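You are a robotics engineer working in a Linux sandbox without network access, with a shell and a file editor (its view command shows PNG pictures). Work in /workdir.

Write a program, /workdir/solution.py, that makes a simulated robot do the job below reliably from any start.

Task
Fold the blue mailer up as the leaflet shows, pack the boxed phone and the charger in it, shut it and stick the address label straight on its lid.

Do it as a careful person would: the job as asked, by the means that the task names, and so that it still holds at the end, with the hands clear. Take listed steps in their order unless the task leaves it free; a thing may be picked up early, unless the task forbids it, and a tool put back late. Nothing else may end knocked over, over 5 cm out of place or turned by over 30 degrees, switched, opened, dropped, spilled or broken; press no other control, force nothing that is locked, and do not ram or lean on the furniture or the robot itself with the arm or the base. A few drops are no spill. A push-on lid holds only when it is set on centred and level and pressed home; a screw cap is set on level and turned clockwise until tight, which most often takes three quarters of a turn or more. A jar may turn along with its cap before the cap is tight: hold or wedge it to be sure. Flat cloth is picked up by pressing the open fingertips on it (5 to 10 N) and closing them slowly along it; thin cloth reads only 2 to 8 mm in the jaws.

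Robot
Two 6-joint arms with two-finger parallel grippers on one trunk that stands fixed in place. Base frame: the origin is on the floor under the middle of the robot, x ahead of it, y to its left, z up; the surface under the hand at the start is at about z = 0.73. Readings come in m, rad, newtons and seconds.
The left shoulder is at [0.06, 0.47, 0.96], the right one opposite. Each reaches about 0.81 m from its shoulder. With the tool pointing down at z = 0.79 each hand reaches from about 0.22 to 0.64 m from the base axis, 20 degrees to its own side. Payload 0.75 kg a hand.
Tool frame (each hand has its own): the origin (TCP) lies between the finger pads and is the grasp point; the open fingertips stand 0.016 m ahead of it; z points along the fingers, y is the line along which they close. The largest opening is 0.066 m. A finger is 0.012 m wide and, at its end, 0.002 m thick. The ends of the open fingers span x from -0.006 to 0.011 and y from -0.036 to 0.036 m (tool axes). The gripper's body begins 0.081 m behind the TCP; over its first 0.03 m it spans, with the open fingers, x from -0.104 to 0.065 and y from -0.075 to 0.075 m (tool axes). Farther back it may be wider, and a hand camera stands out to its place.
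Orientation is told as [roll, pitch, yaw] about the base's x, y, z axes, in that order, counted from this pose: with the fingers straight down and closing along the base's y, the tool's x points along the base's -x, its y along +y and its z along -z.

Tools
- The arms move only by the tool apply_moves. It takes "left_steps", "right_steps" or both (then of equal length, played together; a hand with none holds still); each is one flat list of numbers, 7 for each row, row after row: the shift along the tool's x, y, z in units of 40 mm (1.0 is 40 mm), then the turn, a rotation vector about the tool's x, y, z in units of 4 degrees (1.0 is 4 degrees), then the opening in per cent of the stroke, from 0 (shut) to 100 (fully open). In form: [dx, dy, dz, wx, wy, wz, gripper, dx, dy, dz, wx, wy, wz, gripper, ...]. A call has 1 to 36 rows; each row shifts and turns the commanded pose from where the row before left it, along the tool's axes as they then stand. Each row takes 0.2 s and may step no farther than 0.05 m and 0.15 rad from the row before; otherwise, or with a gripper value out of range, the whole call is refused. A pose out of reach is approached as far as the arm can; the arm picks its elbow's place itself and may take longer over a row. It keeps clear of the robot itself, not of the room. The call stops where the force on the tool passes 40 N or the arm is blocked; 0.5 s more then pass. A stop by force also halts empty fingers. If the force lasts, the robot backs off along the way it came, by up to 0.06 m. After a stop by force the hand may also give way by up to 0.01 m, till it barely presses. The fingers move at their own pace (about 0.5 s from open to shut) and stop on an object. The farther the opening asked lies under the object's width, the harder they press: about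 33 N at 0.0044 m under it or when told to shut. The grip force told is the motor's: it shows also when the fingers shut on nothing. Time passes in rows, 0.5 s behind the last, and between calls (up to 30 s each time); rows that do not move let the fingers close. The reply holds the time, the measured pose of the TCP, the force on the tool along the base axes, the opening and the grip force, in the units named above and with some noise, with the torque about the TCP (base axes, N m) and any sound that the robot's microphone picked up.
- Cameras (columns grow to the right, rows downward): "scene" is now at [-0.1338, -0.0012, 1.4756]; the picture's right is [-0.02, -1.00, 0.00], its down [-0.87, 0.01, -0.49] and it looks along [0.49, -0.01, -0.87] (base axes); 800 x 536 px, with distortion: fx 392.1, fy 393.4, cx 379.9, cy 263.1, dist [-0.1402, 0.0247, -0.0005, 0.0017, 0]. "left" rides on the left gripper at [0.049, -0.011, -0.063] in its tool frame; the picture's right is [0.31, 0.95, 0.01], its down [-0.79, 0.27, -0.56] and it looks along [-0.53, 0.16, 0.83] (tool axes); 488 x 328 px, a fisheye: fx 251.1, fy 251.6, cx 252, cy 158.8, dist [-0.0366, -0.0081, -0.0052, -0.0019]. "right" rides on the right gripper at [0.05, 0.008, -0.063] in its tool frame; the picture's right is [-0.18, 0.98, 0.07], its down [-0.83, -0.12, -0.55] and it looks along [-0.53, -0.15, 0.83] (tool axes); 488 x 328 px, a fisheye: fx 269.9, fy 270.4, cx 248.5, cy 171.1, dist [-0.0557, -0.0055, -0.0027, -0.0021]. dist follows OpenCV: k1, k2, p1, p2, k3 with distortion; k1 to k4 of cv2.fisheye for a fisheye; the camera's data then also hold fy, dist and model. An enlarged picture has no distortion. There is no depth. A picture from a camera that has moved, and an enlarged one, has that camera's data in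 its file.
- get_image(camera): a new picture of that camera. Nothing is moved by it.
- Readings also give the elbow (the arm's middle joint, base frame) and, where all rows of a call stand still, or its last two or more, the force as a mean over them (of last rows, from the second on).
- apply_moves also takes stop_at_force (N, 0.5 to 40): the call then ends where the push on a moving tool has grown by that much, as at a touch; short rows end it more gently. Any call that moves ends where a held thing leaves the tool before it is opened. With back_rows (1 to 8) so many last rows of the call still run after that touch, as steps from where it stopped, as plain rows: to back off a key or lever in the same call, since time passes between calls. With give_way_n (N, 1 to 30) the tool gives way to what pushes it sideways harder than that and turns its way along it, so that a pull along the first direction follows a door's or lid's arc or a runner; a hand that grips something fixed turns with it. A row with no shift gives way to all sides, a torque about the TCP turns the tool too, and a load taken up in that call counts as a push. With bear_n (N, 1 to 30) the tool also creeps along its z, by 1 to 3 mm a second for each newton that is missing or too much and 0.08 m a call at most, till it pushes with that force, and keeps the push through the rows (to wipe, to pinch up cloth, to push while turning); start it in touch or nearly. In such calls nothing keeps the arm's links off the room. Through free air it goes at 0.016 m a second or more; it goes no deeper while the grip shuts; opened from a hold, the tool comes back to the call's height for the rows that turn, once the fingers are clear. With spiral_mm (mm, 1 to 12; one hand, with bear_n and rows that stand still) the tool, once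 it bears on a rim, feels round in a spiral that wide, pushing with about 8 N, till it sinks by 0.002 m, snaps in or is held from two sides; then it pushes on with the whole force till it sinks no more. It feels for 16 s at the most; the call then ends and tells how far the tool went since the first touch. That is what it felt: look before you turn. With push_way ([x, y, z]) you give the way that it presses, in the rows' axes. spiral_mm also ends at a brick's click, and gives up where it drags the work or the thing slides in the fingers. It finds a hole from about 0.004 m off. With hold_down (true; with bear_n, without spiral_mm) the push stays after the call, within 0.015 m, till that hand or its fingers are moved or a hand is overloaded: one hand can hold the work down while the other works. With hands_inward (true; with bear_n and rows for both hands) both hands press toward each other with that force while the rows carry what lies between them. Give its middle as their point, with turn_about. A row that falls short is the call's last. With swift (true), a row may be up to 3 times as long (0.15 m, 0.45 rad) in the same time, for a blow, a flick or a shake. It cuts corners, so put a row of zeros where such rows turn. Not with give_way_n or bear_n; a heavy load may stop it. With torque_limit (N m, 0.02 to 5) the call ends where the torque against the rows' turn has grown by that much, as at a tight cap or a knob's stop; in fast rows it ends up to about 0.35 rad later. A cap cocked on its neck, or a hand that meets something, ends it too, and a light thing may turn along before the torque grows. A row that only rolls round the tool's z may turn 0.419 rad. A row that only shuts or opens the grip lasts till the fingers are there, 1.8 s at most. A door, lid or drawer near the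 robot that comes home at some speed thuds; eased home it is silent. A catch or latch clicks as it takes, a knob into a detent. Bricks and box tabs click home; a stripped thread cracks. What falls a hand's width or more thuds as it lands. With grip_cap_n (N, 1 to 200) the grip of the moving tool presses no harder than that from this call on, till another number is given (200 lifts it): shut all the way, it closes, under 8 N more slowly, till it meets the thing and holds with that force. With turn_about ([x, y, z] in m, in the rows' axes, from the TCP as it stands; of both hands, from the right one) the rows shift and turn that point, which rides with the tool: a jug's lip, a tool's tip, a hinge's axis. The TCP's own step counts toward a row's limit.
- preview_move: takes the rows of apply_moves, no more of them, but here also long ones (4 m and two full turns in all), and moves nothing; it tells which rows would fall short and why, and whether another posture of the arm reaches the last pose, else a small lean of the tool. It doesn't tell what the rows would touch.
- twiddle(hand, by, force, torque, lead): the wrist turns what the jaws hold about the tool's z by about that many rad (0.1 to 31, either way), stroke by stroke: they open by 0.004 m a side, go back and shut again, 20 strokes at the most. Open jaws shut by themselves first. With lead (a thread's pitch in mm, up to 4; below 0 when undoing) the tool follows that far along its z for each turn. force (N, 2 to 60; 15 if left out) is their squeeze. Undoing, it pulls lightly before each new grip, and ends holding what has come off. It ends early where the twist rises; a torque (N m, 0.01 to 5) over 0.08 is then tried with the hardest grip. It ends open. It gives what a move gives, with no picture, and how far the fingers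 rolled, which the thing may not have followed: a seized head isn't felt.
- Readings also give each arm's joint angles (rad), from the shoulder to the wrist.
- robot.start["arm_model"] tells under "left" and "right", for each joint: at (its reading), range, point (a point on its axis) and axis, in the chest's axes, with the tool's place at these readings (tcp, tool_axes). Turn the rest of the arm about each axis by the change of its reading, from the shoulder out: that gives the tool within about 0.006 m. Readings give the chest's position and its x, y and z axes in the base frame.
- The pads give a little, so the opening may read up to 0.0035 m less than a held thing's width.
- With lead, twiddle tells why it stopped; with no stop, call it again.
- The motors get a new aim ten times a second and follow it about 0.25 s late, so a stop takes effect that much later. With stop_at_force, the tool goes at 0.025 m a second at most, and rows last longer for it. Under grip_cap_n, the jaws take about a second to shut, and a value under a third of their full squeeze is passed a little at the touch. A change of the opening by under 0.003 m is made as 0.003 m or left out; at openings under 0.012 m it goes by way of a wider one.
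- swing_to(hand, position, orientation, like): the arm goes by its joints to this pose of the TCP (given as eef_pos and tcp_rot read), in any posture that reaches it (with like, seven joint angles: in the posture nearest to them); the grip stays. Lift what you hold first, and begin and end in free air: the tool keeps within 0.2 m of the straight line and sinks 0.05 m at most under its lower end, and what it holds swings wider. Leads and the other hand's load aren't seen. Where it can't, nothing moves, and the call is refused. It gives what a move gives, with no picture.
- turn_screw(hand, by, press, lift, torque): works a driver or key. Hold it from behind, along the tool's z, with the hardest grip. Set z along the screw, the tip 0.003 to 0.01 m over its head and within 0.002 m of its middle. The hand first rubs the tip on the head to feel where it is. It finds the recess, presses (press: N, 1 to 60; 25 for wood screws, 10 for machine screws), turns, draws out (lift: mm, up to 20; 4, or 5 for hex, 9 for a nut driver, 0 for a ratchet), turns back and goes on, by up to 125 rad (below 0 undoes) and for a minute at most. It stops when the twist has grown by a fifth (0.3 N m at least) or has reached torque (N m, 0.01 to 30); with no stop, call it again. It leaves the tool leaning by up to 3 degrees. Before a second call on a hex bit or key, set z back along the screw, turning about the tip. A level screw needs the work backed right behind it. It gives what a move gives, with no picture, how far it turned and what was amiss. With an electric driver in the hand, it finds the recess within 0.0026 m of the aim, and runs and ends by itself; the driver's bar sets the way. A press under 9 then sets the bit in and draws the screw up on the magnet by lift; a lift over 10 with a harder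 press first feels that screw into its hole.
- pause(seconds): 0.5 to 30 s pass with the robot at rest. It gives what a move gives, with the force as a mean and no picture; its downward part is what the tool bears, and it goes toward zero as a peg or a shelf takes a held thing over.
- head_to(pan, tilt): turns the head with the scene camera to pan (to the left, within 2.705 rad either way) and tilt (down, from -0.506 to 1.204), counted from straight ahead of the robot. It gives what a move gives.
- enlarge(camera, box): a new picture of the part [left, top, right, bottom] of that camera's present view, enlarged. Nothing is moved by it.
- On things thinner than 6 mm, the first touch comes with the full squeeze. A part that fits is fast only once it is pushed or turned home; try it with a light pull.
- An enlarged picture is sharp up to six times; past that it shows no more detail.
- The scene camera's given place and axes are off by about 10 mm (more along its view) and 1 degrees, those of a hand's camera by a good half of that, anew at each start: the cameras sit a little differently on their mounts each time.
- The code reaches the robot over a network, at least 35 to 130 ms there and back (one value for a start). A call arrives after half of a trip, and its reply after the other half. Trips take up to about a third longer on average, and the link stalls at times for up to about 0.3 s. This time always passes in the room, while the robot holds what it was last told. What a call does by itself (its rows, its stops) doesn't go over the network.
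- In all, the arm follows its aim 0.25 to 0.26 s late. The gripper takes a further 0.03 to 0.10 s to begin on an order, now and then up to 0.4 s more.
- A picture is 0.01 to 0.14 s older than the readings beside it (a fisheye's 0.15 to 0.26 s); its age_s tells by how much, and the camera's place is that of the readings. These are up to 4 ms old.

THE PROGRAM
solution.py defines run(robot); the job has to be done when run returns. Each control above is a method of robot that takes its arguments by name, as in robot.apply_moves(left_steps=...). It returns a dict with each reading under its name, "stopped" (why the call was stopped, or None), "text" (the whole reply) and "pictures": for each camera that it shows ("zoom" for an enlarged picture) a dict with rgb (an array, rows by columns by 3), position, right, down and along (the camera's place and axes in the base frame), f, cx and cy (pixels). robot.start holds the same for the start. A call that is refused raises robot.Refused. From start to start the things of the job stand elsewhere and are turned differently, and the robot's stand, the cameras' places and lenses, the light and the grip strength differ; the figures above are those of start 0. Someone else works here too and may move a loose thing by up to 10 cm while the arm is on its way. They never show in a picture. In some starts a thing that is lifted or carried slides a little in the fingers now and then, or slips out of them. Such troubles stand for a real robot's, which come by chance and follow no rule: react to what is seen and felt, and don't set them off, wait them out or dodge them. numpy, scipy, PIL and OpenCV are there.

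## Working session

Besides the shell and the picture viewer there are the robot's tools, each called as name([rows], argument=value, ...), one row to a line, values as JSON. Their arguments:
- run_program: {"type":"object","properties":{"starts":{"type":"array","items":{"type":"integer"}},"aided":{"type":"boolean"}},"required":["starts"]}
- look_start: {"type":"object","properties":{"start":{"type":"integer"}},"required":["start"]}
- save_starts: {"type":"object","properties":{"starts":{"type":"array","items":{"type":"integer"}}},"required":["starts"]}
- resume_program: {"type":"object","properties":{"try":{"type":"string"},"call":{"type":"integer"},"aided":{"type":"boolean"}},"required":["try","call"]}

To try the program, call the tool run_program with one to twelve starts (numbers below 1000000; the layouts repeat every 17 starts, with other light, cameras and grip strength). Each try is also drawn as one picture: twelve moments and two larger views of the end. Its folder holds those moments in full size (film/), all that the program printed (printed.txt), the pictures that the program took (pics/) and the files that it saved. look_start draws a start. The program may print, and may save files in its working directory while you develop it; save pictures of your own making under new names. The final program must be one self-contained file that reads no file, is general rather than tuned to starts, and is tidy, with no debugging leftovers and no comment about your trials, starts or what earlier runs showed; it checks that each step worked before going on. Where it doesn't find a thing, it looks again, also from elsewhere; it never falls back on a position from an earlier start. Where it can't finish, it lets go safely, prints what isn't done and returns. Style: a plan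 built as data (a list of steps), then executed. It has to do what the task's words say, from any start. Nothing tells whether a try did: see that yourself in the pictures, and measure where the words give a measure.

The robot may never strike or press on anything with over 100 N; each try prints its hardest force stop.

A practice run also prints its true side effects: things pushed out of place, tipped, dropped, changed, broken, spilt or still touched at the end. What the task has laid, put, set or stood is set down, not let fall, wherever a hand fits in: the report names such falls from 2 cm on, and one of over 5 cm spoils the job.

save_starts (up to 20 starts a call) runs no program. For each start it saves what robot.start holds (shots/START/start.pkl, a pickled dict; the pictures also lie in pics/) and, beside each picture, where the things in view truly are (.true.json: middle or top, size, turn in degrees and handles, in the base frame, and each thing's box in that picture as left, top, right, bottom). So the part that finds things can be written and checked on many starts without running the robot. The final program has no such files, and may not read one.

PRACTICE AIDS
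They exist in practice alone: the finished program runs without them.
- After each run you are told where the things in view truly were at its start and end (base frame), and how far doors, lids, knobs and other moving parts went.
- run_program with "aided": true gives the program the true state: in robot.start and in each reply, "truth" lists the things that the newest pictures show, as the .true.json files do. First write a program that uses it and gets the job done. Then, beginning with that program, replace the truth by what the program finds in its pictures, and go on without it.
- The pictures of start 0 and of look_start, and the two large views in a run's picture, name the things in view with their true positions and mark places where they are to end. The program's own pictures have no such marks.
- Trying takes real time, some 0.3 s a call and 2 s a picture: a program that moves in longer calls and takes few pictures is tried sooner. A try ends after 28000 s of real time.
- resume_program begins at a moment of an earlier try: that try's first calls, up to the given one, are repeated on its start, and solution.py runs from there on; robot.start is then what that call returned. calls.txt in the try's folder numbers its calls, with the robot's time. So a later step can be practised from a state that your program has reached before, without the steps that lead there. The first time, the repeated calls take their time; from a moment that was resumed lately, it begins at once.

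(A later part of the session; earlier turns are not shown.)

```bash
cd /workdir && cat src/a_base.py src/b_arms.py
```

```text
"""Fold the blue mailer, pack the boxed phone and the charger in it, shut it and stick the label on its lid.

Poses are 4 x 4 matrices in metres. Places on the mailer are written in millimetres and degrees in its own frame:
the origin is under the middle of its floor, X points to the lid, Y to the left and Z up.
"""
import copy
import re
from collections import namedtuple
from contextlib import suppress
from itertools import product

import cv2
import numpy as np
from scipy import ndimage
from scipy.optimize import least_squares
from scipy.spatial.transform import Rotation

HANDS = ("left", "right")
SIDE = {"left": 1.0, "right": -1.0}
OTHER = {"left": "right", "right": "left"}
DOWN = np.diag([-1.0, 1.0, -1.0])
EX, EY, EZ = np.eye(3)
TIP = 0.016
STROKE = 0.066


class Trouble(Exception):
    """A step can't go on as planned."""


# Geometry

def mm(*values):
    return np.array(values, float) / 1000


def unit(v):
    v = np.asarray(v, float)
    return v / np.linalg.norm(v)


def wrap(angle):
    return (angle + np.pi) % (2 * np.pi) - np.pi


def rotv(v):
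    return cv2.Rodrigues(np.asarray(v, float))[0]


def turn(axis, degrees):
    return rotv(unit(axis) * np.radians(degrees))


def logv(R):
    return Rotation.from_matrix(R).as_rotvec()


def pose(R=np.eye(3), p=(0, 0, 0)):
    T = np.eye(4)
    T[:3, :3], T[:3, 3] = R, p
    return T


def inv(T):
    return pose(T[:3, :3].T, -T[:3, :3].T @ T[:3, 3])


def apply(T, points):
    return np.asarray(points, float) @ T[:3, :3].T + T[:3, 3]


def twist(x):
    return pose(rotv(x[3:6]), x[:3])


def blend(A, B, s):
    return pose(A[:3, :3] @ rotv(s * logv(A[:3, :3].T @ B[:3, :3])), A[:3, 3] + s * (B[:3, 3] - A[:3, 3]))


def about(axis, angle):
    """The rotation about a unit axis, for one angle (rad) or an array of them."""
    K, angle = np.cross(np.eye(3), axis), np.asarray(angle)[..., None, None]
    return np.eye(3) + np.sin(angle) * K + (1 - np.cos(angle)) * (K @ K)


def rot_y(angle):
    return about(EY, angle)


def rot_z(angle):
    return about(EZ, angle)


def flat_pose(x, y, z, yaw):
    return pose(rot_z(yaw), (x, y, z))


def yaw_of(T):
    return np.arctan2(T[1, 0], T[0, 0])


def lean(azimuth, tilt, spin):
    """Tool axes of a hand that leans by tilt toward azimuth; spin is where its camera's side points when upright."""
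    a = np.radians(azimuth)
    return turn((-np.sin(a), np.cos(a), 0), tilt) @ turn(EZ, spin + 180) @ DOWN


def tilted(back, out, spin):
    return lean(np.degrees(np.arctan2(out, back)), np.hypot(back, out), spin)


def attitude(T):
    """The hand's lean, as a level rotation vector, and its spin."""
    axis = np.cross(-EZ, T[:3, 2])
    tilt = axis / (np.linalg.norm(axis) + 1e-12) * np.arccos(np.clip(-T[2, 2], -1, 1))
    return np.array([*tilt[:2], yaw_of(rotv(-tilt) @ T[:3, :3] @ DOWN)])


def span(start, end, step):
    """Evenly spaced values from start to end, no farther apart than step."""
    return np.linspace(start, end, 2 + int(abs(end - start) / step))


# The arms

UPPER = np.array([0.0596, 0.0, 0.3])
FORE, HAND_LENGTH = 0.3, 0.1997
LIMITS = np.array([[-3.05, 3.05], [-1.81, 1.22], [0.3, 3.1], [-3.05, 3.05], [0.2, 2.19], [-3.05, 3.05]])


def shoulder(hand):
    return np.array([0.06, 0.47 * SIDE[hand], 0.96])


def forward(hand, q):
    """Pose of the TCP, and each joint's point and axis."""
    s = SIDE[hand]
    R1 = rot_z(-s * q[0])
    R2 = R1 @ rot_y(q[1])
    R3 = R2 @ rot_y(q[2])
    R4 = R3 @ rot_z(-s * q[3])
    R5 = R4 @ rot_y(q[4])
    R6 = R5 @ rot_z(-s * q[5])
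    base = shoulder(hand)
    elbow = base + R2 @ UPPER
    wrist = elbow + R3[:, 2] * FORE
    points = np.array([base, base, elbow, wrist, wrist, wrist])
    axes = np.array([-s * EZ, R1[:, 1], R1[:, 1], -s * R3[:, 2], R4[:, 1], -s * R5[:, 2]])
    return pose(R6, wrist + R6[:, 2] * HAND_LENGTH), points, axes


def inverse(hand, T):
    """Joint angles for one or many TCP poses; a pose out of reach gives a straight elbow."""
    s = SIDE[hand]
    x, y, z = np.moveaxis(T[..., :3, 3] - T[..., :3, 2] * HAND_LENGTH - shoulder(hand), -1, 0)
    a, bend = np.linalg.norm(UPPER), np.arctan2(UPPER[0], UPPER[2])
    d = np.clip(np.sqrt(x * x + y * y + z * z), 0.02, a + FORE - 1e-6)
    azimuth = np.arctan2(y, x)
    q1 = np.arctan2(np.hypot(x, y), z) - np.arccos((a * a + d * d - FORE ** 2) / (2 * a * d)) - bend
    q2 = np.pi - np.arccos((a * a + FORE ** 2 - d * d) / (2 * a * FORE)) + bend
    M = rot_y(-q1 - q2) @ rot_z(-azimuth) @ T[..., :3, :3]
    return np.stack([-s * azimuth, q1, q2, -s * np.arctan2(M[..., 1, 2], M[..., 0, 2]),
                     np.arccos(np.clip(M[..., 2, 2], -1, 1)), -s * np.arctan2(M[..., 2, 1], -M[..., 2, 0])], -1)


def joint_room(hand, poses):
    """About how far (mm) these poses keep from the arm's full stretch, a straight wrist and the joints' ends."""
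    q = inverse(hand, np.array(poses))
    return [140 * (1.17 - q[:, 1].max()), 70 * (q[:, 2].min() - 0.5), 140 * (q[:, 4].min() - 0.26),
            140 * (3.0 - np.abs(q[:, 3::2]).max())]


def read_pose(reply, hand):
    return pose(Rotation.from_euler("xyz", reply[hand + "_tcp_rot"]).as_matrix() @ DOWN, reply[hand + "_eef_pos"])


def read_joints(reply, hand):
    return np.delete(reply[hand + "_joint angles"], 2)


def cuboid(xs, ys, zs):
    return mm(*product(xs, ys, zs))


def hand_parts(hand, opening):
    """The corners of the fingers, rail, cameras and motor, in the tool's frame."""
    y = 500 * opening
    finger = np.stack([cuboid((-28, 28), (y, y + 22), (-44,)), cuboid((-4, 8), (y, y + 2), (16,))], 1).reshape(8, 3)
    root = cuboid((-28, 28), (y, y + 22), (-81, -44))
    return np.array([finger, finger * [1, -1, 1], root, root * [1, -1, 1], cuboid((-24, 24), (-75, 75), (-105, -81)),
                     cuboid((38, 70), (-30 * SIDE[hand], 0), (-86, -58)), cuboid((-104, -35), (-22, 22), (-125, -85)),
                     cuboid((-33, 33), (-35, 35), (-220, -81))])


def arm_parts(hand, T, opening):
    """Convex solids that enclose an arm and its hand."""
    joints = forward(hand, inverse(hand, T))[1]
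    chain = [joints[0], joints[2], joints[3], apply(T, mm(0, 0, -150))]
    ball = np.vstack([cuboid(*[(-36, 36)] * 3), 0.06 * np.eye(3), -0.06 * np.eye(3)])
    return [*apply(T, hand_parts(hand, opening)), *(np.vstack([a + ball, b + ball]) for a, b in zip(chain, chain[1:]))]


def wireframe(parts, count=9):
    """Points along the edges of solids that are given by their eight corners."""
    a, b = np.array([(i, i | bit) for i in range(8) for bit in (1, 2, 4) if not i & bit]).T
    return np.linspace(parts[..., a, :], parts[..., b, :], count).reshape(-1, 3)


def gravity_load(hand, q):
    T, points, axes = forward(hand, q)
    load = np.zeros(6)
    for mass, centre, n in ((0.8, 0.4 * points[1] + 0.6 * points[2], 2), (0.9, 0.4 * points[2] + 0.6 * points[3], 3),
                            (0.8, points[3] + 0.08 * T[:3, 2], 6)):
        arm = centre - points[:n]
        load[:n] += 9.81 * mass * (arm[:, 0] * axes[:n, 1] - arm[:, 1] * axes[:n, 0])
    return load


class Aim:
    """A true pose of the TCP, and the force (base axes) that the hand is to exert at a point of the tool."""

    def __init__(self, T, force=(0, 0, 0), at=(0, 0, TIP), opening=None):
        self.T, self.force, self.at, self.opening = T, np.array(force, float), np.array(at, float), opening

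    def toward(self, other, s, change):
        mixed = attitude(self.T) + s * change
        R = rotv([*mixed[:2], 0]) @ rot_z(mixed[2]) @ DOWN
        point = (1 - s) * apply(self.T, other.at) + s * apply(other.T, other.at)
        opening = self.opening if other.opening is None else (1 - s) * self.opening + s * other.opening
        return Aim(pose(R, point - R @ other.at), (1 - s) * self.force + s * other.force, other.at, opening)


def turn_between(hand, A, B):
    """The change of attitude that leads from pose A to pose B within the range of the wrist."""
    change = attitude(B) - attitude(A)
    roll = SIDE[hand] * (inverse(hand, B)[5] - inverse(hand, A)[5])
    change[2] = roll + wrap(change[2] - roll)
    return change


class Arm:
    """What is known of one arm: its command, the errors of its encoders and camera, and its lag."""

    LAG = np.array([[0.7, -3, 0, -1.2], [-1, -9.3, 3.2, -1.4], [-2.2, -5.5, 2.3, -1],
                    [-0.8, -3.5, 6, -1.2], [-1, -5.5, -2, -2], [1, -4, 0, 0]]) / 1000
    LAG_SPREAD = np.array([[1, 1.5, 0.01, 0.01], [3, 4, 0.6, 0.5], [3, 3, 0.8, 0.6],
                           [1.5, 2, 3, 1], [1.5, 2, 3, 1], [1.5, 2, 0.01, 0.01]]) / 1000

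    STIFFNESS = np.array([160.0, 190.0, 400.0, 64.0, 128.0, 20.0])

    def __init__(self, hand):
        self.hand = hand
        self.strain = np.zeros(6)
        self.offsets = np.zeros(6)
        self.mount = np.zeros(6)
        self.way = np.zeros(6)
        self.lag = self.LAG.copy()
        self.lags_seen = []
        self.opening = STROKE
        self.command = self.goal = self.q = None
        self.adrift = True

    def lag_terms(self, q, way):
        load = gravity_load(self.hand, q)
        return np.column_stack([np.ones(6), way, load, way * np.abs(load - 0.8 * self.strain * self.STIFFNESS)])

    def learn_lag(self, reply):
        q = inverse(self.hand, read_pose(reply, self.hand))
        asked = inverse(self.hand, self.command)
        if q[4] < 0.3:
            return
        self.lags_seen.append((self.lag_terms(self.q, self.way), q - asked))
        terms, seen = (np.array(x) for x in zip(*self.lags_seen))
        for j in range(6):
            weight = (np.abs(terms[:, j, 1]) > 0.99) / 0.003
            A = np.vstack([terms[:, j] * weight[:, None], np.diag(1 / self.LAG_SPREAD[j])])
            b = np.concatenate([seen[:, j] * weight, self.LAG[j] / self.LAG_SPREAD[j]])
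            self.lag[j] = np.linalg.lstsq(A, b, rcond=None)[0]

    def reaches(self, T):
        q = inverse(self.hand, T) - self.offsets
        return ((LIMITS[:, 0] < q) & (q < LIMITS[:, 1])).all()

    def command_for(self, goal):
        """Advance to this aim and give the pose that has to be commanded for it."""
        q = inverse(self.hand, goal.T)
        _, points, axes = forward(self.hand, q)
        strain = (np.cross(apply(goal.T, goal.at) - points, goal.force) * axes).sum(1) / self.STIFFNESS
        self.way = np.clip(self.way + (q + strain - self.q - self.strain) / 0.002, -1, 1)
        self.q, self.goal, self.strain = q, goal, strain
        return forward(self.hand, q + strain - self.offsets - (self.lag_terms(q, self.way) * self.lag).sum(1))[0]


class Body:
    """Moves the hands along true poses and takes pictures with true camera poses."""

    def __init__(self, robot):
        self.robot = robot
        self.reply = robot.start
        self.arms = {hand: Arm(hand) for hand in HANDS}
        self.head_error = np.zeros(6)
        self.clicks = 0

    def call(self, name, **arguments):
        try:
            self.reply = getattr(self.robot, name)(**arguments)
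        except self.robot.Refused as refusal:
            for hand in HANDS:
                self.resync(hand)
            raise Trouble(str(refusal)) from refusal
        self.clicks += "click" in (self.reply.get("heard") or "")
        return self.reply

    def joints(self, hand):
        coarse = read_joints(self.reply, hand)
        fine = inverse(hand, read_pose(self.reply, hand))
        return fine if np.abs(fine - coarse).max() < 0.01 else coarse

    def where(self, hand):
        return forward(hand, self.joints(hand) + self.arms[hand].offsets)[0]

    def resync(self, hand):
        """Take up a hand's state after a stop; its command is known only roughly until its next swing."""
        arm = self.arms[hand]
        arm.q, arm.way, arm.strain = self.joints(hand) + arm.offsets, np.zeros(6), np.zeros(6)
        arm.command, arm.adrift = arm.command_for(Aim(self.where(hand))), True

    def swing(self, hand, T):
        arm = self.arms[hand]
        arm.q = self.joints(hand) + arm.offsets
        arm.command, arm.adrift = arm.command_for(Aim(T)), False
        self.call("swing_to", hand=hand, position=arm.command[:3, 3].tolist(), like=np.insert(arm.q, 2, 0).tolist(),
                  orientation=Rotation.from_matrix(arm.command[:3, :3] @ DOWN).as_euler("xyz").tolist())

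    def waypoints(self, paths, step, rest):
        """The aims of all moving hands for each row."""
        starts = [Aim(a.goal.T, a.goal.force, opening=a.opening) for a in map(self.arms.get, paths)]
        for i in range(max(map(len, paths.values())) + rest):
            ends = [path[min(i, len(path) - 1)] for path in paths.values()]
            turns = [turn_between(hand, A.T, B.T) for hand, A, B in zip(paths, starts, ends)]
            n = 1 + int(max(max(np.linalg.norm(apply(B.T, B.at) - apply(A.T, B.at)) / step,
                                np.linalg.norm(change) / min(0.135, 0.03 + 8 * step),
                                np.linalg.norm(B.force - A.force) / 6) for A, B, change in zip(starts, ends, turns)))
            paces = np.array([0.5] + [1] * (n - 1) + [0.5, 0.2] if n > 1 and step > 0.01 else [1] * n)
            for s in np.cumsum(paces) / paces.sum():
                aims = [A.toward(B, s, change) for A, B, change in zip(starts, ends, turns)]
                yield aims
            starts = aims

    def move(self, paths, step=0.03, grip=None, rest=0, carrying=False, **options):
        """Follow the aims of one or both hands."""
        arms = [self.arms[hand] for hand in paths]
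        for hand, opening in (grip or {}).items():
            self.arms[hand].opening = opening
        todo = list(self.waypoints(paths, step, rest))
        for aims in todo:
            for hand, aim in zip(paths, aims):
                if not self.arms[hand].reaches(aim.T):
                    raise Trouble(f"the {hand} hand can't reach {np.round(aim.T[:3, 3], 3)}")
        while todo:
            rows, counts = {arm.hand + "_steps": [] for arm in arms}, []
            for count, aims in enumerate(todo, 1):
                old = [arm.command for arm in arms]
                new = [arm.command_for(aim) for arm, aim in zip(arms, aims)]
                parts = 1 + int(max(max(np.linalg.norm(B[:3, 3] - A[:3, 3]) / 0.049,
                                        np.linalg.norm(logv(A[:3, :3].T @ B[:3, :3])) / 0.149)
                                    for A, B in zip(old, new)))
                for arm, aim, A, B in zip(arms, aims, old, new):
                    arm.opening = np.clip(aim.opening, 0, STROKE)
                    for part in range(1, parts + 1):
                        D = inv(arm.command) @ blend(A, B, part / parts)
                        arm.command = blend(A, B, part / parts)
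                        rows[arm.hand + "_steps"] += [*D[:3, 3] / 0.04, *np.degrees(logv(D[:3, :3])) / 4,
                                                      100 * arm.opening / STROKE]
                counts += [count] * parts
                if len(counts) > 33:
                    break
            stopped = self.call("apply_moves", **rows, **options)["stopped"]
            if stopped:
                for hand in HANDS:
                    self.resync(hand)
                if carrying or "held thing left" not in stopped:
                    raise Trouble(stopped.split(";")[0])
                row = re.search(r"row (\d+)", stopped)
                counts = counts[:int(row[1])] if row else counts
            todo = todo[counts[-1]:]

    def look(self, camera, box=None):
        if box is None:
            view = View(self.robot.get_image(camera=camera)["pictures"][camera])
        else:
            view = View(self.robot.enlarge(camera=camera, box=[int(v) for v in box])["pictures"]["zoom"])
        view.camera, view.told = camera, view.T
        if camera in HANDS:
            view.q, view.told = self.joints(camera), inv(read_pose(self.reply, camera)) @ view.T
        view.T = self.camera_pose(view)
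        view.hidden = cover(view, [part for hand in HANDS if camera == "scene"
                                   for part in arm_parts(hand, self.where(hand), self.reply[hand + "_grip_width"])])
        return view

    def camera_pose(self, view):
        if view.camera == "scene":
            return view.told @ twist(self.head_error)
        arm = self.arms[view.camera]
        return forward(view.camera, view.q + arm.offsets)[0] @ view.told @ twist(arm.mount)
```

```bash
cd /workdir && sed -n 1,340p src/h_job.py
```

```text
# The job

MIRROR = np.diag([1.0, -1.0, 1.0, 1.0])
LID_TOP = 60.5
NEAREST = 0.285


class Hands:
    """Simple moves at the mailer. They are written for the left hand and mirrored for the right one."""

    def __init__(self, body):
        self.body = body
        self.box = None
        self.angles = {name: 0.0 for name in PANELS}
        self.things = {}
        self.grips = {}
        self.spins = {hand: 150 for hand in HANDS}

    def at(self, hand, tip, axes, opening=0, finger=0, force=(0, 0, 0), on=np.eye(4), frame=None):
        """An aim for one fingertip (finger is 1 or -1), or for the middle between the two."""
        frame = self.box if frame is None else frame
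        point = mm(2, finger * opening / 2, 16)
        T, force = on @ pose(axes, mm(*tip) - axes @ point), np.array(force, float)
        if hand == "right":
            T, point, force = MIRROR @ T @ MIRROR, point * [1, -1, 1], force * [1, -1, 1]
        return Aim(frame @ T, frame[:3, :3] @ force, point, opening / 1000)

    def play(self, paths, step=30, **options):
        self.body.move(paths, step=step / 1000, **options)

    def go(self, hand, *aims, **options):
        self.play({hand: aims}, **options)

    def wait(self, seconds):
        self.body.call("pause", seconds=seconds)

    def gripped(self, hand, what, low=1, high=4):
        width = 1000 * self.body.reply[hand + "_grip_width"]
        if not low <= width <= high:
            raise Trouble(f"the {hand} hand has no hold on the {what}")
        return width

    def miss(self, hand):
        goal = self.body.arms[hand].goal
        return apply(self.body.where(hand), goal.at) - apply(goal.T, goal.at)

    def let_go(self, hand, way=(0, 0, 60)):
        T = self.body.arms[hand].goal.T
        self.go(hand, Aim(T), Aim(pose(p=self.box[:3, :3] @ (mm(*way) * [1, SIDE[hand], 1])) @ T), step=20)

    def release(self, hand, opening=20, up=0):
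        """Unload the hand, open it and draw it back along its fingers."""
        T = self.body.arms[hand].goal.T
        self.grips.pop(hand, None)
        self.go(hand, Aim(T), Aim(T, opening=opening / 1000), rest=2, step=5, grip_cap_n=200)
        self.go(hand, Aim(pose(p=mm(0, 0, up)) @ T @ pose(p=mm(0, 0, -70))), step=20)

    def rest_aim(self, hand):
        return self.at(hand, (-20, 215, 135), lean(80, 15, np.clip(self.spins[hand], 35, 225)), 20)

    def park(self, **spins):
        """Bring the named hands to rest beside the mailer, then give them these spins."""
        for hand in spins.keys() & self.grips.keys():
            self.release(hand)
        paths = {hand: [self.rest_aim(hand)] for hand in spins}
        self.spins.update(spins)
        paths = {hand: path + [self.rest_aim(hand)] for hand, path in paths.items()
                 if not np.allclose(self.rest_aim(hand).T, self.body.arms[hand].goal.T, atol=0.03)}
        if paths:
            self.play(paths)
        for arm in self.body.arms.values():
            arm.adrift |= any(np.linalg.norm(self.miss(hand)) > 0.0045 for hand in spins)
        for hand in spins:
            if self.body.arms[hand].adrift:
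                self.body.swing(hand, self.rest_aim(hand).T)

    def park_free_hands(self):
        self.park(**{hand: self.spins[hand] for hand in HANDS if hand not in self.grips})

    def bear(self, hand, *aims):
        """Go through ever deeper aims till the hand presses as hard as they ask."""
        for aim in aims:
            self.go(hand, aim, step=4)
            if self.body.reply[hand + "_force"][2] > 2 - aim.force[2]:
                break

    def hold_down(self, hand, x, y, axes, force=20):
        def tips(z, force=0):
            return self.at(hand, (x, y, z), axes, force=(0, 0, -force))

        self.go(hand, tips(75), tips(9))
        self.bear(hand, tips(4, force), tips(2, force))

    def hold_front(self, hand):
        def jaws(z, opening, force=0):
            return self.at(hand, (-52, 45 + 0.33 * z, z), lean(90, 18, 270), opening, force=(0, 0, -force))

        self.park(**{hand: 240})
        self.go(hand, jaws(85, 40), jaws(22, 26), step=20)
        self.go(hand, jaws(22, 8), jaws(22, 0), jaws(22, 0), jaws(22, 0), jaws(22, 0, 14), step=5)
        self.grips[hand] = "front"
        self.gripped(hand, "front wall")

    def on_side(self, hand, z, opening=0, force=0, roll=0):
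        return self.at(hand, (-5 - 0.16 * z, 90, z), tilted(-12.5, roll, 180), opening, force=(0, 0, -force))

    def hold_side(self, hand):
        """Hold the mailer by its finished side wall, else by the two ears."""
        if self.grips.get(hand) == "side":
            return
        if self.angles[hand + " inner"] > 170:
            self.park(**{hand: 180})
            self.go(hand, self.on_side(hand, 85, 30), self.on_side(hand, 20, 26), step=20)
            self.go(hand, *[self.on_side(hand, 20)] * 4, self.on_side(hand, 20, 0, 10))
            self.gripped(hand, "side wall", 6, 11)
        else:
            self.clamp_ears(hand)
        self.grips[hand] = "side"

    def on_ears(self, hand, z, opening, force=0):
        return self.at(hand, (11 - 0.1 * z, 89.5, z), tilted(-26, 0, 0), opening, force=(0, 0, -force))

    def clamp_ears(self, hand):
        """Stand on the floor astride the ears, and shut on them while the other hand keeps the back wall upright."""
        other, lid = OTHER[hand], self.angles["lid"]
        self.park(left=0, right=0)
        self.go(hand, self.on_ears(hand, 85, 40), self.on_ears(hand, 10, 40), step=20)
        self.go(hand, self.on_ears(hand, 4, 40, 12), step=4)
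        self.pinch_wing(other, 35)
        self.go(other, *[self.on_wing(other, -lid / 4.5, back, lid + 2, 35) for back in span(self.angles["back"], 88, 12)],
                step=8)
        self.angles.update(back=88)
        self.go(hand, *[self.on_ears(hand, 8, opening) for opening in (40, 20, 8, 8, 8)], self.on_ears(hand, 4, 8, 12), step=4)
        self.go(hand, self.on_ears(hand, 4, 0, 12), rest=3)
        self.gripped(hand, "ears")

    def on_wing(self, hand, wing, back, lid, rise=0):
        return self.at(hand, (176, 110, 1.5), turn(EZ, -rise) @ lean(90, 90, 0),
                       on=panel_pose("left wing", {"left wing": wing, "back": back, "lid": lid}))

    def pinch_wing(self, hand, rise=0):
        """Take the lid's wing from the side; near the table the hand comes from above to keep its rail clear."""
        back, lid, wing = self.angles["back"], self.angles["lid"], self.angles[hand + " wing"]
        slope = np.interp(back + lid, [15, 36, 60, 75], [40, 25, 10, 0])
        place = spot("left wing", {"back": back, "lid": lid, "left wing": wing}, (176, 108, 1.5))[0]
        axes = panel_pose("left wing", {"back": back, "lid": lid, "left wing": slope})[:3, :3]
        axes = axes @ turn(EZ, -rise) @ lean(90, 90, 0)
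        self.go(hand, self.at(hand, (90, 200, 125), lean(65, 25, 15), 44), self.at(hand, place - 55 * axes[:, 2], axes, 44))
        self.go(hand, self.at(hand, place, axes, 44), step=15)
        self.go(hand, self.on_wing(hand, slope, back, lid, rise), rest=3, step=3)
        self.grips[hand] = "wing"
        self.gripped(hand, "wing")

    def on_flap(self, hand, lid, flap, opening=0, off=0, force=0):
        return self.at(hand, (242.5 + 0.14 * off, 57 + off, 1.5), turn(EZ, -8) @ lean(90, 90, 0), opening,
                       force=(0, 0, -force), on=panel_pose("flap", {"back": 90, "lid": lid, "flap": flap}))

    def hold_flap(self, hand):
        if self.grips.get(hand) == "flap":
            return
        now = self.angles["lid"], self.angles["flap"]
        opening = 18 if self.angles[hand + " wing"] > 45 else 36
        self.park(**{hand: 240 - 0.8 * now[1]})
        self.go(hand, self.at(hand, (30, 185, 180), lean(75, 50, self.spins[hand]), opening),
                self.on_flap(hand, *now, opening, 55), self.on_flap(hand, *now, opening), step=20)
        self.go(hand, self.on_flap(hand, *now), rest=3)
        self.grips[hand] = "flap"
        self.gripped(hand, "tuck flap")

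    def bend(self, hand, lid, flap, force=0):
        """With the tuck flap in the hand, bring the lid and the flap to these angles."""
        now = np.array([self.angles["lid"], self.angles["flap"]])
        way = np.linspace(now, (lid, flap), 2 + int(np.abs(now - (lid, flap)).max() / 20))
        self.angles.update(lid=lid, flap=flap)
        self.go(hand, *[self.on_flap(hand, *angles, force=force) for angles in way[1:]], step=12)

    def carry(self, hands, goal, pull=0):
        """Take the mailer, as these hands hold it, along the table."""
        paths = {}
        for hand in hands:
            aim = self.body.arms[hand].goal
            T = goal @ inv(self.box) @ aim.T
            force = aim.force + pull * unit(T[:3, 3] - aim.T[:3, 3])
            paths[hand] = [Aim(aim.T, force, aim.at), Aim(T, force, aim.at), Aim(T, aim.force, aim.at)]
        self.play(paths, step=8)
        self.box = goal

    def drag(self, goal):
        """Move the blank by pressing on its two flat sides; a hand that is short of reach leans outward."""
        def tips(hand, out, z, force=0, frame=None):
            x, back = (40, 12) if self.angles["back"] < 15 else (20, 0)
            return self.at(hand, (x, 123, z), tilted(back, out, 90), force=(0, 0, -force), frame=frame)

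        def room(hand, out):
            return min(8, *joint_room(hand, [tips(hand, out, z, 0, T).T for T in (self.box, goal) for z in (0, 80)]))

        leans = [(hand, max((6, 14, 22, 30), key=lambda out: room(hand, out))) for hand in HANDS]
        self.park(left=90, right=90)
        self.play({hand: [tips(hand, out, 80), tips(hand, out, 9)] for hand, out in leans})
        self.play({hand: [tips(hand, out, 3), tips(hand, out, 2, 10)] for hand, out in leans}, step=4)
        self.carry(HANDS, goal, 7.5)
        self.play({hand: [tips(hand, out, 3), tips(hand, out, 80)] for hand, out in leans}, step=20)

    def shove(self, goal):
        """Move the mailer between both hands, by the outside of its side walls."""
        def tips(hand, back, y, z, force=0, frame=None):
            return self.at(hand, (0, y, z), tilted(back, 44, 90), 50, force=(0, -force, 0), frame=frame)

        def room(hand, back):
            return min(8, *joint_room(hand, [tips(hand, back, 120, z, 0, T).T for T in (self.box, goal) for z in (28, 90)]))

        def both(*places):
            return {hand: [tips(hand, back, *place) for place in places] for hand, back in leans}

        leans = [(hand, max((0, 10, 20), key=lambda back: room(hand, back))) for hand in HANDS]
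        self.park(left=90, right=90)
        self.play(both((140, 90), (122, 28)), step=20)
        self.play(both((99, 28), (99, 28, 5)), step=5)
        self.carry(HANDS, goal)
        self.play(both((99, 28), (122, 28), (140, 90)), step=10)

    def move_mailer(self, goal):
        if self.angles["flap"] > 45:
            self.shove(goal)
        elif self.angles["right inner"] > 170:
            self.park(left=self.spins["left"])
            self.hold_side("right")
            self.carry(["right"], goal)
        elif self.angles["front"] > 70:
            self.park(right=self.spins["right"])
            self.hold_front("left")
            self.carry(["left"], goal)
            self.release("left", 24)
        else:
            self.drag(goal)


class Folder(Hands):
    """The folds. Card springs back by about half, so each one is bent well past square and held there."""

    # For each angle of an ear: the hand's lean backward and outward, its spin and its opening.
    EAR_HAND = {"back": np.array([(0, -2, 26, 265, 62), (20, -4, 26, 262, 57), (40, -5, 24, 255, 50),
                                  (60, -7, 20, 250, 38), (80, -14, 13, 246, 22), (100, -17, 8, 240, 8),
                                  (120, -21, 3, 238, 0), (140, -25, 2, 236, 0), (160, -29, 2, 238, 0)]),
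                "front": np.array([(0, -3, 12, 240, 0), (90, -11, 10, 240, 0), (160, -3, 12, 240, 0)])}

    def prise_wing(self):
        """Pin the lid beside the wing's crease with one finger, and tip the wing's edge up with the other."""
        def jaws(angle, z, force=0, width=66, opening=None):
            aim = self.at("left", (166, 70.8, z), turn(EX, angle) @ lean(180, 30, 0), width, 1, (0, 0, -force))
            aim.opening = (width if opening is None else opening) / 1000
            return aim

        self.park(left=0, right=240)
        self.go("left", self.at("left", (120, 140, 100), lean(180, 15, 0), 20))
        self.go("left", jaws(-3, 70), jaws(-3, 11), grip={"left": STROKE})
        self.go("left", jaws(-3, 5), jaws(-3, 4, 14), step=4)
        self.go("left", *[jaws(angle, 3, 15, 57, 54) for angle in (-3, -3, -3, *span(-3, 1, 0.3))], grip={"left": 0.054},
                grip_cap_n=9)
        self.go("left", *[jaws(angle, 3, 15, 58, 0) for angle in (1, 25)], grip={"left": 0}, step=5, grip_cap_n=13)
        width = self.gripped("left", "card's edge", 42, 64)
        self.go("left", jaws(7, 3, 6, width, 0), step=5)  # A leaning fingertip would jam in the crease.
        self.go("left", jaws(7, 3), jaws(7, 4), jaws(4, 8), jaws(0, 20), grip={"left": STROKE}, step=6, grip_cap_n=200)
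        self.go("left", jaws(0, 70))

    def raise_back(self):
        """Scoop up the lifted wing and swing the lid and the back wall up by it."""
        def scoop(y, z, opening=36):
            return self.at("left", (176, y, z), lean(90, 45, 0), opening, -1)

        self.park(left=0, right=240)
        self.hold_down("right", -10, 55, lean(90, 15, 250))
        if self.angles["back"] > 12:
            self.pinch_wing("left")
        else:
            self.go("left", scoop(150, 60), scoop(142, 9))
            self.go("left", scoop(136, 3), scoop(120, 3), step=8)
            self.go("left", scoop(104, 16, 30), self.on_wing("left", 40, 0, 0), step=6, rest=3)
            self.gripped("left", "wing")
        self.swing_back(75, 6)
        self.let_go("right", (-20, 30, 60))
        self.park(right=240)
        self.swing_back(116, 6)
        self.wait(4)
        self.swing_back(58, 0)
        self.release("left", 40)

    def swing_back(self, back, lid):
        way = span(self.angles["back"], back, 15)[1:]
        wings = np.interp(way, [15, 30, 45, 75, 90, 142], [40, 35, 20, 0, 0, -18])
        self.angles.update({"back": back, "left wing": wings[-1]})
        self.go("left", *[self.on_wing("left", wing, angle, lid) for wing, angle in zip(wings, way)], step=12)

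    def crease_front(self):
        """Hold the front wall down and tip the mailer over it by the wing."""
        def tipped(angle):
            R = turn(EY, -angle)
            T = self.box @ pose(R, crease - R @ crease) @ inv(self.box)
            return Aim(T @ self.on_wing("left", max(0, 15 - angle / 2), back - angle / 4, lid).T)

        crease, back, lid = PANELS["front"][1], self.angles["back"], self.angles["lid"]
        self.park(left=0, right=240)
        self.hold_down("right", -74, 25, lean(90, 22, 255))
        self.pinch_wing("left")
        self.go("left", *map(tipped, (15, 30, 44)), step=12, rest=15)
        self.go("left", *map(tipped, (30, 14)), step=12)
        self.let_go("right", (0, 30, 70))
        self.go("left", tipped(0), step=12)
        self.release("left", 40)

    def fold_front(self):
        def finger(angle, push=1):
            axes = turn(EY, -3) @ lean(90, np.interp(angle, [30, 100], [10, 25]), 270)
            place, normal = spot("front", {"front": angle}, (-110 if angle < 90 and push else -95, 42, 0))
            force = 8 * normal
            if angle < 90 and push:
                place, force = place - 15 * EZ, 6 * normal + [3 * normal[2], 0, -2 * normal[0] * normal[2]]
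            return self.at("left", place, axes, np.interp(angle, [35, 95], [66, 30]) if push else 30, 1, push * force)

        start = self.angles["front"]
        x, y, z = spot("front", self.angles, (-110, 42, 0))[0]
        upright = turn(EY, -3) @ lean(90, 10, 270)
        self.park(left=240, right=240)
        self.hold_down("right", 35, 12, lean(90, 30, 270))
        self.go("left", self.at("left", (x - 6, y, z + 50), upright, 66, 1),
                self.at("left", (x - 6, y, z + 12), upright, 66, 1))
        self.go("left", self.at("left", (x - 5, y, max(3, z - 15)), upright, 66, 1), step=10)
        self.angles["front"] = 140
        self.go("left", *map(finger, span(max(20, start), 144, 14)), step=6)
        self.wait(14)
        self.angles["front"] = 85
        self.go("left", *[finger(angle, 0) for angle in (125, 105, 85, 75)], step=10)
        self.let_go("left", (0, 30, 60))
        self.let_go("right", (0, 35, 70))

    def fold_back(self):
        self.park(left=0, right=240)
        self.hold_down("right", -22, 55, lean(90, 15, 250))
```

```bash
cd /workdir && sed -n 340,670p src/h_job.py
```

```text
        self.hold_down("right", -22, 55, lean(90, 15, 250))
        self.pinch_wing("left")
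        self.swing_back(83, 6)
        self.let_go("right", (-10, 30, 80))
        self.park(right=240)
        self.swing_back(146, 8)
        self.wait(18)
        self.swing_back(86, 2)
        self.release("left", 40, 25)

    def fold_ear(self, hand, wall, peak):
        def finger(angle, force=3, off=0, up=0):
            *attitude, opening = (np.interp(angle, table[:, 0], column) for column in table.T[1:])
            axes = tilted(*attitude)
            outer = np.sign(axes[0, 1])
            place, normal = touching(ear, {wall: self.angles[wall], ear: angle},
                                     (88 if wall == "back" else -88, np.interp(angle, [20, 60], [127, 124])),
                                     axes, [outer] if opening > 1 else [-1, 1])
            return self.at(hand, place - off * normal - up * axes[:, 2], axes, opening, outer, force * normal)

        ear, table, start = f"left {wall} ear", self.EAR_HAND[wall], self.angles[f"{hand} {wall} ear"]
        self.go(hand, finger(start, 0, 10, 50), finger(start, 0, 10), step=20)
        self.go(hand, *map(finger, span(start + 15, peak, 20)), step=8)
        self.wait(5)
        self.angles[f"{hand} {wall} ear"] = 90
        self.go(hand, finger(145, 0), finger(120, 0), finger(98, 0), finger(98, 0, 8, 45), step=12)
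        self.park(**{hand: 240})

    def fold_back_ear(self, hand):
        """The other hand stands on the floor, and its rail props the lid."""
        def prop(z, force=0, axes=tilted(-13, 10, 262)):
            return self.at(other, (-3 - 0.1 * z, 48 + 0.28 * z, z), axes, force=(0, 0, -force))

        other = OTHER[hand]
        self.park(left=240, right=240)
        self.go(other, self.at(other, (-30, 100, 100), tilted(-13, 10, 262)), prop(80), prop(9), step=20)
        self.go(other, prop(3), prop(2, 20), step=4)
        self.angles["back"] = 63
        self.go(other, prop(2, 20, tilted(9, 16, 280)), step=6)
        self.fold_ear(hand, "back", 170)
        self.go(other, prop(2, 20), prop(3), prop(80), step=15)

    def fold_front_ear(self, hand):
        self.park(**{hand: 240})
        self.hold_front(OTHER[hand])
        self.angles["front"] = 90
        self.fold_ear(hand, "front", 164)
        self.release(OTHER[hand])

    def crease_side(self, hand):
        """Hold the outer wall down and tip the mailer over it."""
        def tipped(angle, force):
            R = turn(EX, -SIDE[hand] * angle)
            T = self.box @ pose(R, crease - R @ crease) @ inv(self.box) @ hold.T
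            return Aim(T, (0, 0, -force), apply(inv(T) @ self.box, crease))

        other, crease = OTHER[hand], mm(0, 93.4 * SIDE[hand], 0)
        self.hold_side(other)
        hold = self.body.arms[other].goal
        self.park(**{hand: 180})
        self.hold_down(hand, -20, 145, tilted(-4, 14, 180), 14)
        self.go(other, tipped(0, 0), tipped(17, 4), tipped(34, 4), step=12, rest=20)
        self.go(other, tipped(17, 0), tipped(6, 0), step=12)
        self.let_go(hand, (0, 20, 70))
        self.go(other, tipped(0, 0), hold, step=12)

    def raise_side(self, hand):
        """Scoop up the side's lifted edge with the lower of the open fingers."""
        def scoop(angle, reach, up=0):
            place = spot("left outer", {"left outer": angle}, (-20, 215.1 - reach, 0))[0]
            return self.at(hand, place + up * EZ, lean(86, np.interp(angle, [10, 60], [42, 28]), 180), 66, 1)

        self.hold_side(OTHER[hand])
        self.park(**{hand: 180})
        self.go(hand, scoop(0, -10, 70), scoop(0, -8, 14))
        self.go(hand, scoop(0, -3, 4), scoop(2, 12), step=5)
        self.angles[hand + " outer"] = 40
        self.go(hand, *[scoop(angle, 16) for angle in span(15, 88, 15)], step=10, rest=8)
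        self.go(hand, scoop(65, 16), scoop(48, 14), scoop(34, 10), scoop(32, -14), scoop(32, -14, 45), step=12)

    def roll_side(self, hand):
        """Push the outer wall upright, roll the inner wall over the ears and work its tab into the slot."""
        def pushing(outer, force=2, off=0, up=0):
            axes = lean(86, np.interp(outer + roll, [50, 85], [42, 22]), 180)
            place, _ = touching("left inner", {"left outer": outer, "left inner": roll}, (-20, 171), axes)
            return self.at(hand, place + off * EY - up * axes[:, 2], axes, 0, -1, (0, -force, 0))

        def rolling(angle):
            place, normal = spot("left inner", {"left outer": 90, "left inner": angle},
                                 (angle / 15 - 20, np.interp(angle, [25, 50, 100, 150], [177, 181, 183, 199]), 0))
            back, out = (np.interp(angle, [30, 65, 90, 130], keys) for keys in ([1, 1, -2, -12], [22, 22, 18, 0]))
            reach = (np.interp(angle, [30, 75, 95], [112, 103, 96]) - place[1]) / np.cos(np.radians(out))
            return self.at(hand, place + np.interp(angle, [20, 90], [2, 0]) * EY, tilted(back, out, 180), reach, -1,
                           4 * normal - [0, 2, 2 * (angle > 100)])

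        self.hold_side(OTHER[hand])
        self.park(**{hand: 180})
        outer, roll = self.angles[hand + " outer"], self.angles[hand + " inner"]
        self.go(hand, pushing(outer, 0, 16, 70), pushing(outer, 0, 14), step=20)
        self.angles.update({hand + " outer": 90, hand + " inner": 180})
        self.go(hand, *map(pushing, span(outer, 85, 12)), *map(rolling, span(roll + 25, 175, 13)), step=6)
        self.go(hand, self.on_side(hand, 20, 24), self.on_side(hand, 11, 24, 3), step=3)
        clicks = self.body.clicks
        self.go(hand, self.on_side(hand, 12), step=3, rest=4)
        self.gripped(hand, "rolled wall", 6, 12)
        for _ in range(3):
            caught = self.body.clicks > clicks
            self.go(hand, *[self.on_side(hand, 16, 0, 20, roll) for roll in (-10, -10, -10, 0)], step=3)
            if caught:
                break
        self.release(hand, 24)
        self.go(hand, *[self.at(hand, (-10, 88.5, z), tilted(-8, 5, 210), 2, force=(0, 0, -force))
                        for z, force in ((80, 0), (62, 0), (61, 16), (61, 16), (61, 16), (62, 0), (80, 0))], step=6)

    def open_lid_wide(self):
        """Bend the lid back, out of the way of the side walls and of the things that go in."""
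        self.clamp_ears("right")
        self.go("right", self.on_ears("right", 4, 0, 19))
        way = span(self.angles["lid"], -70, 15)[1:]
        self.angles.update(back=80, lid=-35)
        self.go("left", *[self.on_wing("left", -lid / 4.5, 88, lid, 35) for lid in way], step=12)
        self.wait(4)
        self.go("left", *[self.on_wing("left", -lid / 4.5, 88, lid, 35) for lid in (-52, -35)], step=12)
        self.release("left", 40)
        self.release("right")

    def fold_flap(self):
        self.park(right=180)
        self.hold_flap("left")
        self.bend("left", 0, self.angles["flap"], 6)
        self.bend("left", 0, 126, 6)
        self.wait(8)
        self.bend("left", 0, 75, 6)

    def fold_wing(self, hand):
        def finger(angle, force=3, off=0, out=0):
            axes = lean(np.interp(angle, [0, 60, 150], [75, 90, 108]), 72, 180)
            place, normal = touching("left wing", {"back": 90, "left wing": angle}, (165, 122), axes)
            return self.at(hand, place - off * normal - out * axes[:, 2], axes, force=force * normal)

        start = self.angles[hand + " wing"]
        self.hold_flap(OTHER[hand])
        if hand in self.grips:
            self.release(hand)
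        else:
            self.park(**{hand: 180})
        self.bend(OTHER[hand], 0, 75, 6)
        self.go(hand, self.at(hand, (45, 195, 150), lean(75, 72, 180)), finger(start, 0, 14, 50), finger(start, 0, 14))
        self.go(hand, *map(finger, span(start, 155, 20)), step=8)
        self.wait(4)
        self.angles[hand + " wing"], self.spins[hand] = 90, 180
        self.go(hand, finger(135, 0), finger(110, 0), finger(90, 0), finger(90, 0, 0, 40), step=12)

    def on_lid(self, hand, lid, reach, y, axes, force=0, off=0):
        place, normal = spot("lid", {"back": 90, "lid": lid}, (110.4 + reach, y, -off))
        return self.at(hand, place, axes, force=force * normal)

    def shut_lid(self):
        """The right hand leads the lid down while the left one pushes the tuck flap in behind the front wall."""
        def lead(lid, force=3.5, off=1):
            return self.on_lid("right", lid, 66, 4, tilted(20, 54, 175), force, off)

        def tuck(lid, flap, off=0, up=0):
            axes = tilted(-18, 14, 195)
            place, normal = touching("flap", {"back": 90, "lid": lid, "flap": flap},
                                     (np.interp(lid, [54, 66], [252, 241]), 0), axes)
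            return self.at("left", place - off * normal + up * EZ, axes, force=5 * normal * (off == 0))

        if self.angles["lid"] < 40:
            self.hold_flap("left")
            self.park(right=180)
            self.bend("left", 52, 72)
        else:
            self.park(left=180, right=180)
        lid, flap = self.angles["lid"], self.angles["flap"]
        self.go("right", self.at("right", (30, 130, 150), tilted(10, 40, 180)), lead(lid, 0, 40), lead(lid, 0, 9))
        self.go("right", lead(lid), step=3)
        if "left" in self.grips:
            self.release("left", 16)
        self.angles.update(lid=53)
        self.go("right", lead(53), step=3)
        self.go("left", self.at("left", (-70, 120, 120), lean(70, 40, 160)), tuck(53, flap, 14, 10))
        self.go("left", *[tuck(53, angle) for angle in span(flap, 116, 14)], step=4)
        self.angles.update(lid=66, flap=104)
        self.play({"left": [tuck(59, 116), tuck(66, 112)], "right": [lead(59), lead(67)]}, step=3)
        self.go("left", tuck(66, 100, 3), tuck(66, 100, 16, 25), self.at("left", (-65, 60, 135), tilted(0, 15, 180)), step=20)
        self.angles.update(lid=85, flap=93)
        self.go("right", lead(76), lead(85), step=3)
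        self.press_lid()
        self.go("right", lead(85, 0), lead(85, 0, 13), step=3)
        self.let_go("right", (0, 20, 40))
        self.spins.update(left=180)
        self.park(right=180)
        self.wait(10)
        self.leave_lid()

    def press_lid(self):
        self.go("left", *[self.on_lid("left", 90, 80, 45, tilted(0, 15, 180), 0, off) for off in (50, 16)])
        self.go("left", self.on_lid("left", 90, 80, 45, tilted(0, 15, 180), 5), step=3, rest=2)

    def leave_lid(self):
        self.go("left", *[self.on_lid("left", 90, 80, 45, tilted(0, 15, 180), 0, off) for off in (0, 8)], step=2)
        self.let_go("left", (0, 20, 50))


class Packer(Folder):
    """Handles the phone, the charger and the label."""

    LABEL_PLACE = pose(p=mm(1, -16, LID_TOP))
    DEEPEST = 18  # Any lower, the fingers would wedge between the walls as they let go of the phone.

    def reaching(self, place):
        """The left hand's lean at a place on the table: away from the robot close by, toward the shoulder far off."""
        x, y, _ = shoulder("left") - place
        if place[0] < NEAREST:
            return 0, 12
        return np.degrees(np.arctan2(y, x)), np.degrees(np.arcsin(np.clip((np.hypot(x, y) - 0.56) / 0.215, 0, 0.6)))

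    def slide(self, name, goal):
        """Press two fingertips on a thing and slide it over the table."""
        def tips(place, z, force=(0, 0, 0), opening=24):
            azimuth, tilt = max(map(self.reaching, (self.things[name].T[:3, 3], goal)), key=lambda needed: needed[1])
            return self.at("left", (0, 0, z), lean(azimuth, tilt, 100), opening, force=force, frame=pose(p=place))

        start = self.close_in("left", name, lambda thing: [tips(thing.T[:3, 3], z, opening=66) for z in (90, 45)]).T[:3, 3]
        force = 4 * unit(goal - start) - 9 * EZ
        self.go("left", tips(start, 25), tips(start, 8))
        self.bear("left", *[tips(start, z, -9 * EZ) for z in (5, 3, 1.5, 0)])
        self.go("left", Aim(self.body.arms["left"].goal.T, force), tips(goal, 0, force), tips(goal, 0, -9 * EZ), step=8)
        self.go("left", tips(goal, 0), tips(goal, 90), step=20)

    def pick(self, name):
        def jaws(thing, z, opening=66):
            self.spins["left"] += np.degrees(wrap(2 * (yaw_of(thing.T) - np.radians(self.spins["left"])))) / 2
            return self.at("left", (0, 0, z), lean(0, 0, self.spins["left"]), opening,
                           frame=pose(p=[*thing.T[:2, 3], self.box[2, 3]]))

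        def approach(thing):
            self.spins["left"] = 150
            return jaws(thing, 110), jaws(thing, 55)

        thing = self.close_in("left", name, approach)
        self.go("left", jaws(thing, 40), jaws(thing, 24), step=7, rest=1)
        thing = thing._replace(T=pose(p=-self.miss("left")) @ thing.T)
        self.go("left", jaws(thing, 22), jaws(thing, 7), step=5, rest=1)
        if self.miss("left")[2] > 0.006:
            raise Trouble(f"a finger has landed on the {name}")
        self.go("left", jaws(thing, 7, 0), grip={"left": 0}, grip_cap_n=20, rest=6)
        width = self.gripped("left", name, 1000 * thing.size[1] - 9, 1000 * thing.size[1] + 5)
        self.grips["left"] = name
        self.go("left", jaws(thing, 40, 0), step=10, carrying=True)
        return width

    def pack(self, name, level):
        """Lay a thing lengthwise in the middle of the mailer, on what lies there up to this level."""
        def jaws(x, y, z, opening=0):
            return self.at("left", (x, y, z), lean(0, 0, 90), opening)

        self.park(left=90, right=self.spins["right"])
        width = self.pick(name)
        self.spins["left"] = 90
        self.go("left", jaws(-15, 205, 45), jaws(-10, 185, 90), jaws(-2, 0, 90), step=20, carrying=True)
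        y, z = -self.slipped(80) if name == PHONE else 0, max(level + 7, self.DEEPEST)
        self.go("left", jaws(-2, y, 90), jaws(-1, y, z + 20), step=15, carrying=True)
        self.go("left", jaws(-1, y, z), step=4, rest=1)
        self.gripped("left", name, width - 3, width + 3)
        self.go("left", jaws(-1, y, z, width + 4), grip={"left": (width + 4) / 1000}, grip_cap_n=200, rest=2)
        self.grips.pop("left", None)
        self.go("left", jaws(-1, y, z + 10, width + 4), jaws(-1, y, z + 24, width + 10), step=4)
        self.go("left", jaws(-4, y, 90, width + 10))

    def on_label(self, frame, azimuth, dip, opening=0, off=0, up=0):
        """An aim at the label's near right corner, which overhangs the feeder."""
        return self.at("right", np.array([-30, 19, up]) + off * turn(EZ, azimuth)[:, 0],
                       lean(azimuth, 90 - dip, azimuth + 90), opening, frame=frame)

    def peel(self):
        """Take the label off its feeder, and tell from which direction it is held."""
        def way_to(label):
            def room(way):
                aim = self.on_label(label.T, *way, 20, 20)
                return min(0.012, PLATFORM.clearance(apply(aim.T, wireframe(hand_parts("right", 0.02)))).min())

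            return max([(109, 12), (106, 20), (103, 28), (101, 35), (98, 42)], key=room)

        label = self.close_in("right", LABEL, lambda label: [self.on_label(label.T, 100, 40, 20, 30, 60),
                                                             self.on_label(label.T, *way_to(label), 20, 25)])
        frame, way = label.T, way_to(label)
        self.go("right", self.on_label(frame, *way, 20), step=5, rest=1)
        self.go("right", self.on_label(frame, *way), step=4, rest=4)
        self.grips["right"] = LABEL
        self.go("right", self.on_label(frame, *way, up=40), step=2.5)
        self.go("right", self.on_label(frame, *way, up=70))
        return way[0]

    def on_print(self, y, z, force=0, opening=40):
        return self.at("left", (0, y, z), tilted(0, 12, 90), opening, force=(0, 0, -force), on=self.LABEL_PLACE)

    def lay_label(self):
        """The left hand keeps the lid down while the label's edge lands, then pins that edge."""
        self.park(left=90, right=190)
        azimuth = self.peel()
        frame = self.box @ self.LABEL_PLACE
        self.go("right", self.on_label(frame, azimuth, 15, up=70), self.on_label(frame, azimuth, 15, up=45), step=20)
        frame = self.straightened(frame, azimuth)
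        self.go("left", self.on_print(55, 60), self.on_print(55, 10))
        self.go("left", self.on_print(55, 0, 5), step=4)
        self.go("right", self.on_label(frame, azimuth, 15, up=40), self.on_label(frame, azimuth, 15, up=12), step=3)
        self.go("left", self.on_print(55, 0), self.on_print(50, 14), self.on_print(10, 14), self.on_print(10, 0),
                self.on_print(10, 0, 5), step=5)
        self.go("right", self.on_label(frame, azimuth, 15, 10, up=12), rest=3)
        self.grips.pop("right", None)
        self.go("right", self.on_label(frame, azimuth, 15, 10, 26, 12), step=2)
        self.go("right", self.on_label(frame, 100, 35, 10, 70, 70))
        self.park(right=190)
        self.go("left", self.on_print(10, 0), self.on_print(10, 15), step=5)
        for y, opening in product((0, -20, 20), (18, 54)):
            self.go("left", *[self.on_print(y, z, force, opening)
                              for z, force in ((14, 0), (0, 0), (0, 6), (0, 6), (0, 6), (0, 0), (14, 0))], step=5)
        self.let_go("left")

    def press_home(self):
        self.park(left=180)
        self.press_lid()
        self.wait(4)
        self.label_when_shut = self.label_on_lid()
        self.leave_lid()
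```

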